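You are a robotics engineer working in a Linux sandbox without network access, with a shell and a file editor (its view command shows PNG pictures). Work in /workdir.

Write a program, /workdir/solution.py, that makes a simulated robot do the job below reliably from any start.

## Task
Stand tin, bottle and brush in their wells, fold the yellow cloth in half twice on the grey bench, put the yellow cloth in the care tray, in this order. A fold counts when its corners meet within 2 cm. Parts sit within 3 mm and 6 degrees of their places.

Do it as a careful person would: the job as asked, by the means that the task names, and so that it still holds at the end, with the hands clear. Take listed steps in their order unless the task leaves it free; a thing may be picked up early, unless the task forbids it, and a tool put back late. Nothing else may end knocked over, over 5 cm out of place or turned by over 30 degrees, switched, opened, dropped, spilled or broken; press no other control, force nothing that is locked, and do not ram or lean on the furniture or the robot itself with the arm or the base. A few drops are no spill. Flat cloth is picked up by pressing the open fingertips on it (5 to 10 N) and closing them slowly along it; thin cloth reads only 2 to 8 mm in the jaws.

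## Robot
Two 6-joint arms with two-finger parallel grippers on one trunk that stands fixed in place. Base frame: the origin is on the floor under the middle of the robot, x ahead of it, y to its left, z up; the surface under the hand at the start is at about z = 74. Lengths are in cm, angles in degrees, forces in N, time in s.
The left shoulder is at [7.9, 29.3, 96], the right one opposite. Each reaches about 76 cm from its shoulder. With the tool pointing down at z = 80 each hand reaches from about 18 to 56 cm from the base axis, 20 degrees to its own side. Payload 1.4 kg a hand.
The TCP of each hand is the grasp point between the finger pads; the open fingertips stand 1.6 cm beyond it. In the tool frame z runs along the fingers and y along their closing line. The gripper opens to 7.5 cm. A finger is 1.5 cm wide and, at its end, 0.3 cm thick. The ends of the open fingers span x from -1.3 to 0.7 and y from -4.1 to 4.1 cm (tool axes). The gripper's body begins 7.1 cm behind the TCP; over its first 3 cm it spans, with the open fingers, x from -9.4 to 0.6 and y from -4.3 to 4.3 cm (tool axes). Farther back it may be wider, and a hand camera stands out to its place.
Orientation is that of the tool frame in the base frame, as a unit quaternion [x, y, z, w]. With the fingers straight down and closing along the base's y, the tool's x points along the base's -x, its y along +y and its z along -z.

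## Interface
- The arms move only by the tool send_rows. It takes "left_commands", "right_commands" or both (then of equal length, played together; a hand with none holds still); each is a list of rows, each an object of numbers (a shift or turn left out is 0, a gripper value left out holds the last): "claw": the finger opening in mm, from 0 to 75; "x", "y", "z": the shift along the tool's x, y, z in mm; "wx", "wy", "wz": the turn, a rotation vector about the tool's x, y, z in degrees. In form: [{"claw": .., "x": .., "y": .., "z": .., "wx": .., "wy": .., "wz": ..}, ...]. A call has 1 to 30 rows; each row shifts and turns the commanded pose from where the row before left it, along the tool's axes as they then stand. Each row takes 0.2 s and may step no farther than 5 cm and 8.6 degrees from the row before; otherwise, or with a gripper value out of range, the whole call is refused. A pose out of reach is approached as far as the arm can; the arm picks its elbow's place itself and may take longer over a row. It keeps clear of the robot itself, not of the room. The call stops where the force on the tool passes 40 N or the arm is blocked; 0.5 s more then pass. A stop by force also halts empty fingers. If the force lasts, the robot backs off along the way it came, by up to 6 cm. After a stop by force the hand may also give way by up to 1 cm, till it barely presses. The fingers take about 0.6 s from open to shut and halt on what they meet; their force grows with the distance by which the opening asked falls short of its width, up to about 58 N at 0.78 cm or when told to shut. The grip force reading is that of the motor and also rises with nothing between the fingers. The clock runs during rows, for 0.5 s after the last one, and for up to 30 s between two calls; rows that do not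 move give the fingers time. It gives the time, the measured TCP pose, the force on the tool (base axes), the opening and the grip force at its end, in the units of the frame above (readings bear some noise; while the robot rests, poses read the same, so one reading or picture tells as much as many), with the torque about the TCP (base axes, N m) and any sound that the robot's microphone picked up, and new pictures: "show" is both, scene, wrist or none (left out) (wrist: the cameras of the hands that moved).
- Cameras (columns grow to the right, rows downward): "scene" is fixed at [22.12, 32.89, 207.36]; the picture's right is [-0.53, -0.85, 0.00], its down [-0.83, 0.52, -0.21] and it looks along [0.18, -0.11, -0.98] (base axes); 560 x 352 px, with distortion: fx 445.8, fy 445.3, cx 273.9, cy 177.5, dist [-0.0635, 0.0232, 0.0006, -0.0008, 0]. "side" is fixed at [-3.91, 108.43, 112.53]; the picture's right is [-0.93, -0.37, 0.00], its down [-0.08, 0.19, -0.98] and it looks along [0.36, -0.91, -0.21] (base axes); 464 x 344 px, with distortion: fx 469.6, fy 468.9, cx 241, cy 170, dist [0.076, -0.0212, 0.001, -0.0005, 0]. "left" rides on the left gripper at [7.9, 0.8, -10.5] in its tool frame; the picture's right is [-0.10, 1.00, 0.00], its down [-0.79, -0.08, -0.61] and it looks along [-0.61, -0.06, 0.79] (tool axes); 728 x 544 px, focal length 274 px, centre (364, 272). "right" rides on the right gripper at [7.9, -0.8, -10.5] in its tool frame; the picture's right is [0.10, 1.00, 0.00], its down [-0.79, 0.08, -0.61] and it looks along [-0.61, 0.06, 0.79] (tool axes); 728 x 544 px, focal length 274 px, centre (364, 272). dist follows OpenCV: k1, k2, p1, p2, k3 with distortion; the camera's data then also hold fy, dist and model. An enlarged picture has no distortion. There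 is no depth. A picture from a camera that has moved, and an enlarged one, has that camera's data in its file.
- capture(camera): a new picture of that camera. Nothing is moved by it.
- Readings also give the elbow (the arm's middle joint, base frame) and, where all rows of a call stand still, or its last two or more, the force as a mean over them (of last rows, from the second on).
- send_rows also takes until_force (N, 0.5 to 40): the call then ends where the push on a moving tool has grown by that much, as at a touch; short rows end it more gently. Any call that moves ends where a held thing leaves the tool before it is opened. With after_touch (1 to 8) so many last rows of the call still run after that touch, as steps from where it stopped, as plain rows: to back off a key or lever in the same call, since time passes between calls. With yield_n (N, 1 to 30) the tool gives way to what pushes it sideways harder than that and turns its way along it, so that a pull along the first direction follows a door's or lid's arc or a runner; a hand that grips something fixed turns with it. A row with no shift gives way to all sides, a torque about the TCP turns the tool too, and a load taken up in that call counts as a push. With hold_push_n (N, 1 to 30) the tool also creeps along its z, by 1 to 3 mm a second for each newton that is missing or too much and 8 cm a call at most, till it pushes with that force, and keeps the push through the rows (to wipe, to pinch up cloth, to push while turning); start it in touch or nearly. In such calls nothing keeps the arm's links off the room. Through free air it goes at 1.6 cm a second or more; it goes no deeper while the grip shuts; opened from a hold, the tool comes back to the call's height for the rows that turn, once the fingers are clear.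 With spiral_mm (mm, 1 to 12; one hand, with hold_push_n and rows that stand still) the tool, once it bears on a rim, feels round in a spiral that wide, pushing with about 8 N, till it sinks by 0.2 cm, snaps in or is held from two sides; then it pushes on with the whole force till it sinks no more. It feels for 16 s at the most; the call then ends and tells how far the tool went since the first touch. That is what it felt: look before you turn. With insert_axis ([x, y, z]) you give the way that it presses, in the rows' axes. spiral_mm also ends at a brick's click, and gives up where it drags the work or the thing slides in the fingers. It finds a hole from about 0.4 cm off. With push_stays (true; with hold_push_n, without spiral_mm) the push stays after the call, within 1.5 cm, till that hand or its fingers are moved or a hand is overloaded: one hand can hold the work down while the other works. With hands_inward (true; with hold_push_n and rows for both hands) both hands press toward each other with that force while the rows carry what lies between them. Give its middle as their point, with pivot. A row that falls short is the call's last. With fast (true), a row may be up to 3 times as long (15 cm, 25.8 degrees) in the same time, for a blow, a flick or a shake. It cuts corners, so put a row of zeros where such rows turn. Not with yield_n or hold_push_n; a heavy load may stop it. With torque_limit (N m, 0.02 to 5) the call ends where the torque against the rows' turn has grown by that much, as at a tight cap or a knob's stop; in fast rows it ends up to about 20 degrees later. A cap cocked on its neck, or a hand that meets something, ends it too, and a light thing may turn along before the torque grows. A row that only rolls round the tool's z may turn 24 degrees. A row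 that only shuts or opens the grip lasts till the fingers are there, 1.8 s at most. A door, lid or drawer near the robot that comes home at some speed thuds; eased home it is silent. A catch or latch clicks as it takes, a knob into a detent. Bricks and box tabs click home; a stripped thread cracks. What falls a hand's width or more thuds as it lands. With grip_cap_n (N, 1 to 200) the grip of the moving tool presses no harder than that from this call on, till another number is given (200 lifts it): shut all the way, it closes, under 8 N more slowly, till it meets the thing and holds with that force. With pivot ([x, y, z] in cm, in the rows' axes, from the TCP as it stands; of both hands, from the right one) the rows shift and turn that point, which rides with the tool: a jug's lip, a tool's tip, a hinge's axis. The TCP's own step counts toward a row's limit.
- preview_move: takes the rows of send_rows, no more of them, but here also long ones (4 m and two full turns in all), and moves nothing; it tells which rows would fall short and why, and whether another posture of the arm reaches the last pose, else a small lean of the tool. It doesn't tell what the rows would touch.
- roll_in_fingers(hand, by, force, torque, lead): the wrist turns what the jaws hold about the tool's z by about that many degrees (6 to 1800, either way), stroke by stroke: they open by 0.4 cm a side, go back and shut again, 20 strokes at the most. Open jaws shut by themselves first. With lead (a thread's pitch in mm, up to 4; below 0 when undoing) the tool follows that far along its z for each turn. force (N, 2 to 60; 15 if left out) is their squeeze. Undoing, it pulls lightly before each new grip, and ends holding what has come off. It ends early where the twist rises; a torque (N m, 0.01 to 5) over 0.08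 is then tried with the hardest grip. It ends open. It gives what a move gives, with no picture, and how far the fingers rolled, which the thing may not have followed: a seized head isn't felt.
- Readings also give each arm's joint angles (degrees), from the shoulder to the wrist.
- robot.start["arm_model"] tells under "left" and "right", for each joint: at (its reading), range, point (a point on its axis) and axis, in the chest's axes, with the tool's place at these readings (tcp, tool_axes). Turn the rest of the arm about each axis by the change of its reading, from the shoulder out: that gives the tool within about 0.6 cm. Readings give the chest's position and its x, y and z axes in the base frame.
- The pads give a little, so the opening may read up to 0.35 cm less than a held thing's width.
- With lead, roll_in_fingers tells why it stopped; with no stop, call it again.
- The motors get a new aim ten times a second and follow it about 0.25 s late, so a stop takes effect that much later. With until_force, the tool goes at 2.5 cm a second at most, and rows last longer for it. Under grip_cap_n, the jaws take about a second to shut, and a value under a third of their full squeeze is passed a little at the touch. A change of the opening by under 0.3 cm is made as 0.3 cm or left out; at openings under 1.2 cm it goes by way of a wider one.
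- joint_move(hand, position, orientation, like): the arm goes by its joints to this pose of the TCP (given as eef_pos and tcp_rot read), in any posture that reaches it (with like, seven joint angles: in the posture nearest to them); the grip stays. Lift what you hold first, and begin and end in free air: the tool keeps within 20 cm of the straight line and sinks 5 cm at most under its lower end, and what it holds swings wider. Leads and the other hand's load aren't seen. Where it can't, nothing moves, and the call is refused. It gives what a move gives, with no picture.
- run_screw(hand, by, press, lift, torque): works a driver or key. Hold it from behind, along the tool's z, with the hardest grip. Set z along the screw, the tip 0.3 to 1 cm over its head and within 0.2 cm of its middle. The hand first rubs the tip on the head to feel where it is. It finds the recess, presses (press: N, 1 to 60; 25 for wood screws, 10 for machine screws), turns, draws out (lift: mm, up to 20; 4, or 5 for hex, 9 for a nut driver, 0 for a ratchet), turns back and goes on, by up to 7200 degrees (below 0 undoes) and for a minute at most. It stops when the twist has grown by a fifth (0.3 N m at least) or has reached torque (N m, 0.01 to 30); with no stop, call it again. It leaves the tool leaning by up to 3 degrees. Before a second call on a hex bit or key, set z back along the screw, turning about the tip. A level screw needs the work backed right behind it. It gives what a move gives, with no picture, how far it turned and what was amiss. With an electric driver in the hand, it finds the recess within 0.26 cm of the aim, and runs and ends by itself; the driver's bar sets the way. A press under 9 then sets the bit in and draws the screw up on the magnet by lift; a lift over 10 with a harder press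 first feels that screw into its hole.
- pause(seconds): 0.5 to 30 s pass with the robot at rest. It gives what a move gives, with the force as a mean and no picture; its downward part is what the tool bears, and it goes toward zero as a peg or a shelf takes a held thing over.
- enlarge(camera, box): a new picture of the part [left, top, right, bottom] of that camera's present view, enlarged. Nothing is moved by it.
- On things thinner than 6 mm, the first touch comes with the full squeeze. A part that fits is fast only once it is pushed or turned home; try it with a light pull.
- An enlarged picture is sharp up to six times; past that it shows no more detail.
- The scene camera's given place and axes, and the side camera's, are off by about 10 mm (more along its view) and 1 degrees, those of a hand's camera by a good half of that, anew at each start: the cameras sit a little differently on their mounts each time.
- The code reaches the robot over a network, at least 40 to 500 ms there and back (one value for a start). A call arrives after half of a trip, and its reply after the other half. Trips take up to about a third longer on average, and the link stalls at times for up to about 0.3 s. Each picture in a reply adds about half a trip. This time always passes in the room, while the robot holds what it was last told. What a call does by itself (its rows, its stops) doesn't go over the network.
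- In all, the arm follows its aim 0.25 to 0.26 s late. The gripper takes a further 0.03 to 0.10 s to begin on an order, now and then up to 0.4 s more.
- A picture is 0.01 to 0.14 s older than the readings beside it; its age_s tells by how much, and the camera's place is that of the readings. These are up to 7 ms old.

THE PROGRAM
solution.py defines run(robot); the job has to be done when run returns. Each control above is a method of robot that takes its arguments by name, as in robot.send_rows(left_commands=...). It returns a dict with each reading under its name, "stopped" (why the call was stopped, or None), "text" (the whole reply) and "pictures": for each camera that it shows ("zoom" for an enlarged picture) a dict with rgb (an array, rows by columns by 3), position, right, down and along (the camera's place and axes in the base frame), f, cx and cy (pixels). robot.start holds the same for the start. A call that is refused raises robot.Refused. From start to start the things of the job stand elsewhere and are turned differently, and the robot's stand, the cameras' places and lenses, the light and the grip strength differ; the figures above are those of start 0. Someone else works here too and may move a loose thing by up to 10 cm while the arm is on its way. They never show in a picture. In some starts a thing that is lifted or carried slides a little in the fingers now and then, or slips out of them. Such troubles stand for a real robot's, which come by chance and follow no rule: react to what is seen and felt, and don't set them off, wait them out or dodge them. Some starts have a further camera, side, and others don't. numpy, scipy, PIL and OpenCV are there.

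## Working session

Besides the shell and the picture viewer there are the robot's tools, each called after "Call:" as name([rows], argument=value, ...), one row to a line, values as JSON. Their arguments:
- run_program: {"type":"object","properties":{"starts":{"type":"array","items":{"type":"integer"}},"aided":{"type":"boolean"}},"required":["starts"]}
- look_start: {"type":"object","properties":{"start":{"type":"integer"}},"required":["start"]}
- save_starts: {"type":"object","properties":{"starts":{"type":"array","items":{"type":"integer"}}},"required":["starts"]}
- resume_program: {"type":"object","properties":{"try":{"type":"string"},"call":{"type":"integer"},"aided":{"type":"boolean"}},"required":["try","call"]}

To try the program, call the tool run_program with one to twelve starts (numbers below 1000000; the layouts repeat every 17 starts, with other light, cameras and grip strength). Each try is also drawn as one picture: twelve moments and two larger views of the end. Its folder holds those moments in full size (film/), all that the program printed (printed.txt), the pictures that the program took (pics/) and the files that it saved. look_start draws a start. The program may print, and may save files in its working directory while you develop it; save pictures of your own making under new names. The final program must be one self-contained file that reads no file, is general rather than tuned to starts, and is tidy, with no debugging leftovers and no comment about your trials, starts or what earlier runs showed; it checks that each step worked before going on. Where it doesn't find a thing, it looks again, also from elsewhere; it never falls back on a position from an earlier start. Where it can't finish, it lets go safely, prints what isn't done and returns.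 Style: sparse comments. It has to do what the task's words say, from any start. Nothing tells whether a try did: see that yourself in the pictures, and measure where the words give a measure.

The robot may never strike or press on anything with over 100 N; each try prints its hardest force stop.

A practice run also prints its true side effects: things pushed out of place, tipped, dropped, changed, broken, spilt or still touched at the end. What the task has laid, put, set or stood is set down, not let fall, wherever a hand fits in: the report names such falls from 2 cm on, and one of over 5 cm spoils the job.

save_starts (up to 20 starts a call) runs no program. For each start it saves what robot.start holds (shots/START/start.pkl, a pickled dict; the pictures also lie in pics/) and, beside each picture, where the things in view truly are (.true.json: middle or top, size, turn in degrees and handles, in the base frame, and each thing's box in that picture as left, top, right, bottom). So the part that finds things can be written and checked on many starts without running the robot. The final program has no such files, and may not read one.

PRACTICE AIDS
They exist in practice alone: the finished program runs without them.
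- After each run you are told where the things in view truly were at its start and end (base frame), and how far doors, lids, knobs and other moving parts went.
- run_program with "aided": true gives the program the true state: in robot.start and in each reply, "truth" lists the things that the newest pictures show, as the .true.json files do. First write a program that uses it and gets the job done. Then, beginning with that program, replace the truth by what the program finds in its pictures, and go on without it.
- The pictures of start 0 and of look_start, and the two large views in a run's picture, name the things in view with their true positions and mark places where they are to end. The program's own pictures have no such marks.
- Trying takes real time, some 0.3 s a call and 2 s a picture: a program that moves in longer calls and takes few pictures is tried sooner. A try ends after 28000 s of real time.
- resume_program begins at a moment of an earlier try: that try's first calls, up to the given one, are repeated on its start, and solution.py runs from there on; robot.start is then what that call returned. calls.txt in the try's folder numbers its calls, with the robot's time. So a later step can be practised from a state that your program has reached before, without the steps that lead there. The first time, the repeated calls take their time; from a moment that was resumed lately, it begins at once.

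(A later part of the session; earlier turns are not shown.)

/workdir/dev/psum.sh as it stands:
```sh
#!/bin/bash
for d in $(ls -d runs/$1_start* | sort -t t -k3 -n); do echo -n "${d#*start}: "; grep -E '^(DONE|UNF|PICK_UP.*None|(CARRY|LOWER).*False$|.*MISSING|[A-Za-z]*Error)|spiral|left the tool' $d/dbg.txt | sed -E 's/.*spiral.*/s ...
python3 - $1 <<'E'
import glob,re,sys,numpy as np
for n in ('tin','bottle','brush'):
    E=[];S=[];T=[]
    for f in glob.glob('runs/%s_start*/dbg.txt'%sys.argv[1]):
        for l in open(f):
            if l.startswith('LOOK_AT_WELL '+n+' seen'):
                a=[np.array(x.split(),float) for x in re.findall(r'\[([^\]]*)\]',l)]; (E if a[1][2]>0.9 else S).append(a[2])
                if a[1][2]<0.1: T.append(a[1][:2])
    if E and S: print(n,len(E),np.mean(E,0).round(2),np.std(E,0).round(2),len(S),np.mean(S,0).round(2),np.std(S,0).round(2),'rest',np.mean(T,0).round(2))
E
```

Call:
run_program(starts=[1,5,7,8,20,21,26,27,29,30,32,33], aided=true)

```text
start 1: the program ran to its end; ended at 1044 s after 668 calls; force stops 0; side effects: none; picture: runs/026_start1/film.png
truly, at the start (base frame, cm): green wax tin middle [38.7, -9.0, 75.2], turned -86.0 degrees; wooden polishing brush middle [40.3, -30.0, 75.4], turned 2.0 degrees; leather cream bottle middle [38.3, -39.3, 77.4], turned -66.0 degrees; yellow cloth middle [53.2, 15.3, 74.1], its own corners [[37.3, 30.7, 74.1], [37.8, 0.5, 74.1], [68.2, 0.4, 74.1], [67.6, 30.7, 74.1]], 100% lying open; grey bench top [73.7, -9.7, 74.0], turned -90.0 degrees; care tray top [57.5, -17.0, 74.6], turned -90.0 degrees; wooden care tray middle [57.5, -24.2, 75.2], turned -90.0 degrees
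truly, at the end (base frame, cm): green wax tin middle [48.6, -12.4, 76.5], turned -148.0 degrees; wooden polishing brush middle [39.0, -29.9, 75.4], turned 14.0 degrees; leather cream bottle middle [38.3, -39.3, 77.4], turned -66.0 degrees; yellow cloth middle [53.4, 18.9, 74.7], its own corners [[38.0, 33.2, 74.1], [45.1, 7.7, 74.1], [66.3, 6.6, 74.1], [68.4, 31.2, 74.1]], 74% lying open; grey bench top [73.7, -9.7, 74.0], turned -90.0 degrees; care tray top [53.4, 0.5, 74.6], turned -115.0 degrees; glue brush middle [14.2, 70.6, 76.3], turned -170.0 degrees; white charger middle [27.7, 81.8, 86.6], turned -90.0 degrees; glue-caked board middle [-8.3, 79.6, 77.0], turned -179.0 degrees

start 5: the program ran to its end; ended at 419 s after 337 calls; force stops 12, the hardest at 40 N; side effects: none; picture: runs/026_start5/film.png
truly, at the start (base frame, cm): green wax tin middle [39.3, -16.3, 75.2], turned -105.0 degrees; wooden polishing brush middle [40.0, -29.9, 75.4], turned 47.0 degrees; leather cream bottle middle [40.9, -39.4, 77.4], turned -84.0 degrees; yellow cloth middle [54.2, 11.4, 74.1], its own corners [[38.5, 27.0, 74.1], [38.6, -3.2, 74.1], [69.0, -3.7, 74.1], [68.9, 26.6, 74.1]], 100% lying open; grey bench top [73.7, -9.7, 74.0], turned -90.0 degrees; care tray top [57.5, -17.0, 74.6], turned -90.0 degrees
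truly, at the end (base frame, cm): green wax tin middle [63.7, -32.8, 75.8], turned -134.0 degrees; wooden polishing brush middle [53.9, -29.3, 76.0], turned 89.0 degrees; leather cream bottle middle [54.0, -36.1, 78.0], turned -82.0 degrees; yellow cloth middle [54.2, 11.4, 74.1], its own corners [[38.5, 27.0, 74.1], [38.6, -3.2, 74.1], [69.0, -3.7, 74.1], [68.9, 26.6, 74.1]], 100% lying open; grey bench top [73.7, -9.7, 74.0], turned -90.0 degrees; care tray top [58.2, -14.9, 74.6], turned -91.0 degrees; wooden care tray middle [58.1, -22.1, 75.2], turned -91.0 degrees; glue brush middle [14.2, 70.6, 76.3], turned -170.0 degrees; white charger middle [27.7, 81.8, 86.6], turned -90.0 degrees; crusted glue pot middle [-8.1, 79.6, 81.3], turned 180.0 degrees; glue-caked board middle [-8.3, 79.6, 77.0], turned -179.0 degrees

start 7: the program ran to its end; ended at 175 s after 150 calls; force stops 0; side effects: none; picture: runs/026_start7/film.png
truly, at the start (base frame, cm): green wax tin middle [39.6, -16.5, 75.2], turned -90.0 degrees; wooden polishing brush middle [39.1, -28.1, 75.4], turned 129.0 degrees; leather cream bottle middle [39.2, -36.9, 77.4], turned -101.0 degrees; yellow cloth middle [55.9, 14.1, 74.1], its own corners [[36.8, 25.4, 74.1], [44.4, -3.9, 74.1], [74.0, 3.2, 74.1], [66.4, 32.5, 74.1]], 100% lying open; grey bench top [73.7, -9.7, 74.0], turned -90.0 degrees; care tray top [57.5, -17.0, 74.6], turned -90.0 degrees
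truly, at the end (base frame, cm): green wax tin middle [63.2, -34.8, 75.8], turned -116.0 degrees; wooden polishing brush middle [53.6, -31.6, 76.0], turned 89.0 degrees; leather cream bottle middle [53.5, -38.2, 78.0], turned -100.0 degrees; yellow cloth middle [55.9, 14.1, 74.1], its own corners [[36.8, 25.4, 74.1], [44.4, -3.9, 74.1], [74.0, 3.2, 74.1], [66.4, 32.5, 74.1]], 100% lying open; grey bench top [73.7, -9.7, 74.0], turned -90.0 degrees; care tray top [57.5, -17.0, 74.6], turned -90.0 degrees; wooden care tray middle [57.5, -24.2, 75.2], turned -90.0 degrees; glue brush middle [14.2, 70.6, 76.3], turned -170.0 degrees; white charger middle [27.7, 81.8, 86.6], turned -90.0 degrees; crusted glue pot middle [-8.1, 79.6, 81.3], turned 180.0 degrees; glue-caked board middle [-8.3, 79.6, 77.0], turned -179.0 degrees

start 8: the program ran to its end; ended at 207 s after 141 calls; force stops 0; side effects: none; picture: runs/026_start8/film.png
truly, at the start (base frame, cm): green wax tin middle [38.9, -13.2, 75.2], turned -73.0 degrees; wooden polishing brush middle [37.7, -28.7, 75.4], turned -7.0 degrees; leather cream bottle middle [41.9, -38.1, 77.4], turned -104.0 degrees; yellow cloth middle [50.4, 15.3, 74.1], its own corners [[33.3, 29.5, 74.1], [36.2, -0.6, 74.1], [66.5, 1.6, 74.1], [63.7, 31.7, 74.1]], 100% lying open; grey bench top [73.7, -9.7, 74.0], turned -90.0 degrees; care tray top [57.5, -17.0, 74.6], turned -90.0 degrees; wooden care tray middle [57.5, -24.2, 75.2], turned -90.0 degrees
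truly, at the end (base frame, cm): green wax tin middle [63.1, -34.6, 75.8], turned -103.0 degrees; wooden polishing brush middle [53.3, -31.6, 76.0], turned -90.0 degrees; leather cream bottle middle [53.5, -38.2, 78.0], turned -102.0 degrees; yellow cloth middle [50.4, 15.3, 74.1], its own corners [[33.3, 29.5, 74.1], [36.2, -0.6, 74.1], [66.5, 1.6, 74.1], [63.7, 31.7, 74.1]], 100% lying open; grey bench top [73.7, -9.7, 74.0], turned -90.0 degrees; care tray top [57.5, -17.0, 74.6], turned -90.0 degrees; wooden care tray middle [57.5, -24.2, 75.2], turned -90.0 degrees

start 20: the program ran to its end; ended at 370 s after 242 calls; force stops 0; side effects: ck brush on the floor; ck cream on the floor; picture: runs/026_start20/film.png
truly, at the start (base frame, cm): green wax tin middle [37.1, -15.5, 75.2], turned -101.0 degrees; wooden polishing brush middle [39.1, -28.6, 75.4], turned -126.0 degrees; leather cream bottle middle [42.6, -36.1, 77.4], turned -73.0 degrees; yellow cloth middle [54.0, 18.8, 74.1], its own corners [[37.0, 33.1, 74.1], [39.7, 2.9, 74.1], [70.0, 5.0, 74.1], [67.3, 35.2, 74.1]], 100% lying open; grey bench top [73.7, -9.7, 74.0], turned -90.0 degrees; care tray top [57.5, -17.0, 74.6], turned -90.0 degrees
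truly, at the end (base frame, cm): green wax tin middle [51.4, -28.3, 75.8], turned -108.0 degrees; wooden polishing brush middle [23.8, -51.3, 1.6], turned 101.0 degrees; leather cream bottle middle [28.0, -31.8, 3.4], turned 155.0 degrees; yellow cloth middle [54.0, 18.8, 74.1], its own corners [[37.0, 33.1, 74.1], [39.8, 3.1, 74.1], [70.0, 5.0, 74.1], [67.3, 35.2, 74.1]], 100% lying open; grey bench top [73.7, -9.7, 74.0], turned -90.0 degrees; care tray top [50.4, -9.7, 74.6], turned -105.0 degrees; wooden care tray middle [48.6, -16.6, 75.2], turned -105.0 degrees; white charger middle [27.7, 81.8, 86.6], turned -90.0 degrees

start 21: the program ran to its end; ended at 421 s after 294 calls; force stops 0; side effects: none; picture: runs/026_start21/film.png
truly, at the start (base frame, cm): green wax tin middle [39.8, -11.7, 75.2], turned -80.0 degrees; wooden polishing brush middle [40.3, -25.4, 75.4], turned -136.0 degrees; leather cream bottle middle [42.4, -36.7, 77.4], turned -73.0 degrees; yellow cloth middle [53.2, 19.4, 74.1], its own corners [[37.5, 35.1, 74.1], [37.6, 4.8, 74.1], [67.9, 4.3, 74.1], [67.9, 34.5, 74.1]], 100% lying open; grey bench top [73.7, -9.7, 74.0], turned -90.0 degrees; care tray top [57.5, -17.0, 74.6], turned -90.0 degrees
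truly, at the end (base frame, cm): green wax tin middle [54.1, -35.5, 75.8], turned -119.0 degrees; wooden polishing brush middle [44.6, -31.4, 76.0], turned -97.0 degrees; leather cream bottle middle [44.1, -38.0, 78.0], turned -80.0 degrees; yellow cloth middle [53.2, 19.4, 74.1], its own corners [[37.5, 35.1, 74.1], [37.6, 4.8, 74.1], [67.9, 4.3, 74.1], [67.9, 34.5, 74.1]], 100% lying open; grey bench top [73.7, -9.7, 74.0], turned -90.0 degrees; care tray top [50.3, -17.4, 74.6], turned -96.0 degrees; wooden care tray middle [49.5, -24.5, 75.2], turned -96.0 degrees; glue brush middle [14.2, 70.6, 76.3], turned -170.0 degrees

start 26: the program ran to its end; ended at 392 s after 270 calls; force stops 0; side effects: none; picture: runs/026_start26/film.png
truly, at the start (base frame, cm): green wax tin middle [27.8, -16.7, 75.2], turned -108.0 degrees; wooden polishing brush middle [30.3, -30.4, 75.4], turned 147.0 degrees; leather cream bottle middle [28.3, -40.7, 77.4], turned -88.0 degrees; yellow cloth middle [46.8, 11.5, 74.1], its own corners [[34.3, 29.8, 74.1], [28.7, 0.1, 74.1], [58.5, -6.1, 74.1], [64.0, 23.6, 74.1]], 100% lying open; grey bench top [63.7, -14.7, 74.0], turned -90.0 degrees; care tray top [47.5, -22.0, 74.6], turned -90.0 degrees; wooden care tray middle [47.5, -29.2, 75.2], turned -90.0 degrees
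truly, at the end (base frame, cm): green wax tin middle [52.0, -40.0, 75.8], turned -102.0 degrees; wooden polishing brush middle [42.1, -36.7, 76.0], turned 89.0 degrees; leather cream bottle middle [42.2, -43.3, 78.0], turned -82.0 degrees; yellow cloth middle [46.8, 11.5, 74.1], its own corners [[34.3, 29.8, 74.1], [28.7, 0.1, 74.1], [58.5, -6.1, 74.1], [64.0, 23.6, 74.1]], 100% lying open; grey bench top [63.7, -14.7, 74.0], turned -90.0 degrees; care tray top [46.5, -22.2, 74.6], turned -91.0 degrees; wooden care tray middle [46.4, -29.4, 75.2], turned -91.0 degrees; glue brush middle [4.2, 65.6, 76.3], turned -170.0 degrees; white charger middle [17.7, 76.8, 86.6], turned -90.0 degrees; thread spool middle [15.4, 93.3, 79.6], turned 180.0 degrees

start 27: the program ran to its end; ended at 178 s after 147 calls; force stops 0; side effects: none; picture: runs/026_start27/film.png
truly, at the start (base frame, cm): green wax tin middle [32.2, -11.1, 75.2], turned -94.0 degrees; wooden polishing brush middle [33.9, -24.1, 75.4], turned 65.0 degrees; leather cream bottle middle [33.9, -32.2, 77.4], turned -118.0 degrees; yellow cloth middle [47.7, 21.5, 74.1], its own corners [[38.1, 41.4, 74.1], [28.2, 12.8, 74.1], [56.7, 2.4, 74.1], [66.6, 31.0, 74.1]], 100% lying open; grey bench top [68.7, -4.7, 74.0], turned -90.0 degrees; care tray top [52.5, -12.0, 74.6], turned -90.0 degrees; wooden care tray middle [52.5, -19.2, 75.2], turned -90.0 degrees
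truly, at the end (base frame, cm): green wax tin middle [58.3, -29.7, 75.8], turned -131.0 degrees; wooden polishing brush middle [48.5, -26.5, 76.0], turned 90.0 degrees; leather cream bottle middle [48.5, -33.2, 78.0], turned -118.0 degrees; yellow cloth middle [47.7, 21.5, 74.1], its own corners [[38.1, 41.4, 74.1], [28.2, 12.8, 74.1], [56.7, 2.4, 74.1], [66.6, 31.0, 74.1]], 100% lying open; grey bench top [68.7, -4.7, 74.0], turned -90.0 degrees; care tray top [52.5, -12.0, 74.6], turned -90.0 degrees; wooden care tray middle [52.5, -19.2, 75.2], turned -90.0 degrees

start 29: the program ran to its end; ended at 154 s after 124 calls; force stops 0; side effects: none; picture: runs/026_start29/film.png
truly, at the start (base frame, cm): green wax tin middle [28.6, -11.1, 75.2], turned -91.0 degrees; wooden polishing brush middle [27.0, -20.4, 75.4], turned -164.0 degrees; leather cream bottle middle [27.4, -34.0, 77.4], turned -68.0 degrees; yellow cloth middle [40.5, 13.2, 74.1], its own corners [[24.7, 28.8, 74.1], [25.0, -1.5, 74.1], [55.3, -1.8, 74.1], [55.1, 28.5, 74.1]], 100% lying open; grey bench top [63.7, -9.7, 74.0], turned -90.0 degrees; care tray top [47.5, -17.0, 74.6], turned -90.0 degrees; wooden care tray middle [47.5, -24.2, 75.2], turned -90.0 degrees
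truly, at the end (base frame, cm): green wax tin middle [53.2, -34.8, 75.8], turned -139.0 degrees; wooden polishing brush middle [43.6, -31.7, 76.0], turned 90.0 degrees; leather cream bottle middle [43.4, -38.2, 78.0], turned -71.0 degrees; yellow cloth middle [40.5, 13.2, 74.1], its own corners [[24.7, 28.8, 74.1], [25.0, -1.5, 74.1], [55.3, -1.8, 74.1], [55.1, 28.5, 74.1]], 100% lying open; grey bench top [63.7, -9.7, 74.0], turned -90.0 degrees; care tray top [47.5, -17.0, 74.6], turned -90.0 degrees; wooden care tray middle [47.5, -24.2, 75.2], turned -90.0 degrees

start 30: the program ran to its end; ended at 200 s after 127 calls; force stops 0; side effects: none; picture: runs/026_start30/film.png
truly, at the start (base frame, cm): green wax tin middle [22.8, -9.5, 75.2], turned -77.0 degrees; wooden polishing brush middle [25.7, -21.7, 75.4], turned -22.0 degrees; leather cream bottle middle [27.9, -33.0, 77.4], turned -72.0 degrees; yellow cloth middle [41.5, 23.7, 74.1], its own corners [[33.1, 44.2, 74.1], [21.5, 16.2, 74.1], [49.3, 4.1, 74.1], [60.9, 31.9, 74.1]], 100% lying open; grey bench top [58.7, -4.7, 74.0], turned -90.0 degrees; care tray top [42.5, -12.0, 74.6], turned -90.0 degrees; wooden care tray middle [42.5, -19.2, 75.2], turned -90.0 degrees
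truly, at the end (base frame, cm): green wax tin middle [48.1, -29.8, 75.8], turned -124.0 degrees; wooden polishing brush middle [38.3, -26.7, 76.0], turned -90.0 degrees; leather cream bottle middle [38.4, -33.2, 78.0], turned -70.0 degrees; yellow cloth middle [41.5, 23.7, 74.1], its own corners [[33.1, 44.2, 74.1], [21.5, 16.2, 74.1], [49.3, 4.1, 74.1], [60.9, 31.9, 74.1]], 100% lying open; grey bench top [58.7, -4.7, 74.0], turned -90.0 degrees; care tray top [42.5, -12.0, 74.6], turned -90.0 degrees; wooden care tray middle [42.5, -19.2, 75.2], turned -90.0 degrees

start 32: the program ran to its end; ended at 226 s after 162 calls; force stops 0; side effects: none; picture: runs/026_start32/film.png
truly, at the start (base frame, cm): green wax tin middle [32.6, -10.8, 75.2], turned -93.0 degrees; wooden polishing brush middle [34.5, -19.2, 75.4], turned -69.0 degrees; leather cream bottle middle [37.6, -32.3, 77.4], turned -64.0 degrees; yellow cloth middle [47.9, 20.5, 74.1], its own corners [[33.9, 37.7, 74.1], [30.8, 7.7, 74.1], [60.9, 3.9, 74.1], [64.1, 34.0, 74.1]], 100% lying open; grey bench top [68.7, -4.7, 74.0], turned -90.0 degrees; care tray top [52.5, -12.0, 74.6], turned -90.0 degrees; wooden care tray middle [52.5, -19.2, 75.2], turned -90.0 degrees
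truly, at the end (base frame, cm): green wax tin middle [58.1, -29.8, 75.8], turned -133.0 degrees; wooden polishing brush middle [48.5, -26.6, 76.0], turned -90.0 degrees; leather cream bottle middle [48.4, -33.3, 78.0], turned -64.0 degrees; yellow cloth middle [47.9, 20.5, 74.1], its own corners [[33.9, 37.7, 74.1], [30.8, 7.7, 74.1], [60.9, 3.9, 74.1], [64.1, 34.0, 74.1]], 100% lying open; grey bench top [68.7, -4.7, 74.0], turned -90.0 degrees; care tray top [52.5, -12.0, 74.6], turned -90.0 degrees; wooden care tray middle [52.5, -19.2, 75.2], turned -90.0 degrees; glue brush middle [9.2, 75.6, 76.3], turned -170.0 degrees; white charger middle [22.7, 86.8, 86.6], turned -90.0 degrees

start 33: the program ran to its end; ended at 312 s after 175 calls; force stops 0; side effects: none; picture: runs/026_start33/film.png
truly, at the start (base frame, cm): green wax tin middle [40.1, -14.1, 75.2], turned -82.0 degrees; wooden polishing brush middle [39.8, -29.2, 75.4], turned -110.0 degrees; leather cream bottle middle [41.8, -39.3, 77.4], turned -67.0 degrees; yellow cloth middle [57.4, 11.6, 74.1], its own corners [[41.8, 27.4, 74.1], [41.7, -2.9, 74.1], [72.0, -3.6, 74.1], [72.2, 26.6, 74.1]], 100% lying open; grey bench top [73.7, -14.7, 74.0], turned -90.0 degrees; care tray top [57.5, -22.0, 74.6], turned -90.0 degrees
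truly, at the end (base frame, cm): green wax tin middle [60.7, -39.6, 75.8], turned -118.0 degrees; wooden polishing brush middle [51.0, -36.0, 76.0], turned -92.0 degrees; leather cream bottle middle [50.7, -42.7, 78.0], turned -69.0 degrees; yellow cloth middle [57.4, 11.6, 74.1], its own corners [[41.8, 27.4, 74.1], [41.7, -2.9, 74.1], [72.0, -3.6, 74.1], [72.2, 26.6, 74.1]], 100% lying open; grey bench top [73.7, -14.7, 74.0], turned -90.0 degrees; care tray top [55.5, -21.7, 74.6], turned -92.0 degrees; wooden care tray middle [55.2, -28.9, 75.2], turned -92.0 degrees
```

```bash
cd /workdir; dev/psum.sh 026
```

```text
1: SLIP [47.94, -18.69, 80.19]|CARRY tin False|spiral|LOWER_INTO_WELL tin False|spiral|LOWER_INTO_WELL tin False|spiral|LOWER_INTO_WELL tin False|PICK_UP tin None w 7.46|spiral|LOWER_INTO_WELL tin False|spiral|LOWER_INTO_WELL tin False|spiral|LOWER_INTO_WELL tin False|PICK_UP tin None w 7.50|spiral|LOWER_INTO_WELL tin False|spiral|LOWER_INTO_WELL tin False|spiral|LOWER_INTO_WELL tin False|spiral|LOWER_INTO_WELL tin False|spiral|LOWER_INTO_WELL tin False|spiral|LOWER_INTO_WELL tin False|spiral|LOWER_INTO_WELL tin False|spiral|LOWER_INTO_WELL tin False|spiral|LOWER_INTO_WELL tin False|UNFINISHED the tin could not be stood in its well|
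5: LOOK_AT_WELL brush MISSING False True true [0. 0.11 0.9 ] tilt 2|LOWER_INTO_WELL brush False|spiral|LOOK_AT_WELL brush MISSING True True true [3.2 0.11 1.1 ] tilt 16|LOWER_INTO_WELL brush False|spiral|LOWER_INTO_WELL brush False|PICK_UP brush None w 5.11|DONE|
7: DONE|
8: LOOK_AT_WELL tin MISSING True False true [-0.11 0.13 0. ] tilt 0|DONE|
20: PICK_UP tin None w 7.51|LOOK_AT_WELL tin MISSING True False true [-0.11 0.03 0. ] tilt 1|LOOK_AT_WELL tin MISSING True False true [-0.11 0.03 0. ] tilt 1|LOOK_AT_WELL tin MISSING True False true [-0.21 0.03 0.1 ] tilt 1|LOOK_AT_WELL tin MISSING True False true [-0. 0.13 0.1 ] tilt 1|LOOK_AT_WELL tin MISSING True False true [0.2 0.13 0. ] tilt 0|spiral|LOOK_AT_WELL tin MISSING True False true [ 0.09 -0.07 0. ] tilt 0|LOWER_INTO_WELL tin False|LOOK_AT_WELL tin MISSING True False true [-0.51 -0.07 0.5 ] tilt 8|LOOK_AT_WELL tin MISSING True False true [-0.41 -0.07 0.4 ] tilt 8|LOOK_AT_WELL tin MISSING True False true [-0.31 -0.07 0.4 ] tilt 8|LOOK_AT_WELL tin MISSING True False true [-0.31 -0.07 0.4 ] tilt 8|LOOK_AT_WELL tin MISSING True False true [-0.01 -0.07 0.3 ] tilt 7|spiral|LOOK_AT_WELL tin MISSING True False true [0.19 0.03 0. ] tilt 1|LOWER_INTO_WELL tin False|LOOK_AT_WELL tin MISSING True False true [-0.21 0.23 0.5 ] tilt 6|LOOK_AT_WELL tin MISSING True False true [-0.11 0.13 0.5 ] tilt 6|LOOK_AT_WELL tin MISSING True False true [-0.11 0.13 0.5 ] tilt 6|LOOK_AT_WELL tin MISSING True False true [-0.11 0.13 0.4 ] tilt 6|LOOK_AT_WELL tin MISSING True False true [0.19 0.03 0.2 ] tilt 4|spiral|LOOK_AT_WELL tin MISSING True False true [0.18 0.02 0. ] tilt 0|LOWER_INTO_WELL tin False|PICK_UP tin None w 7.48|PICK_UP bottle None w 5.07|UNFINISHED the bottle was not found standing|
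21: spiral|LOWER_INTO_WELL brush False|spiral|LOWER_INTO_WELL brush False|spiral|LOWER_INTO_WELL brush False|PICK_UP brush None w 5.10|spiral|LOWER_INTO_WELL brush False|DONE|
26: PICK_UP tin None w 7.49|spiral|LOWER_INTO_WELL tin False|SLIP [30.25, -30.34, 80.45]|CARRY brush False|spiral|LOWER_INTO_WELL brush False|spiral|LOWER_INTO_WELL brush False|spiral|DONE|
27: spiral|LOWER_INTO_WELL tin False|spiral|DONE|
29: DONE|
30: DONE|
32: PICK_UP tin None w 7.51|DONE|
33: spiral|spiral|LOWER_INTO_WELL brush False|spiral|DONE|
tin 57 [0.08 0.01 0.01] [0.11 0.06 0.05] 90 [ 0.01 -0.01  0.02] [0.1  0.08 0.04] rest [-0.03 -0.  ]
bottle 19 [-0.01 -0.01  0.07] [0.05 0.03 0.04] 22 [ 0.03 -0.02  0.04] [0.06 0.03 0.04] rest [-0.07  0.03]
brush 28 [-0.21 -0.04  0.29] [0.31 0.07 0.22] 96 [-0.37 -0.04  0.23] [0.54 0.07 0.15] rest [-0.04  0.04]
```

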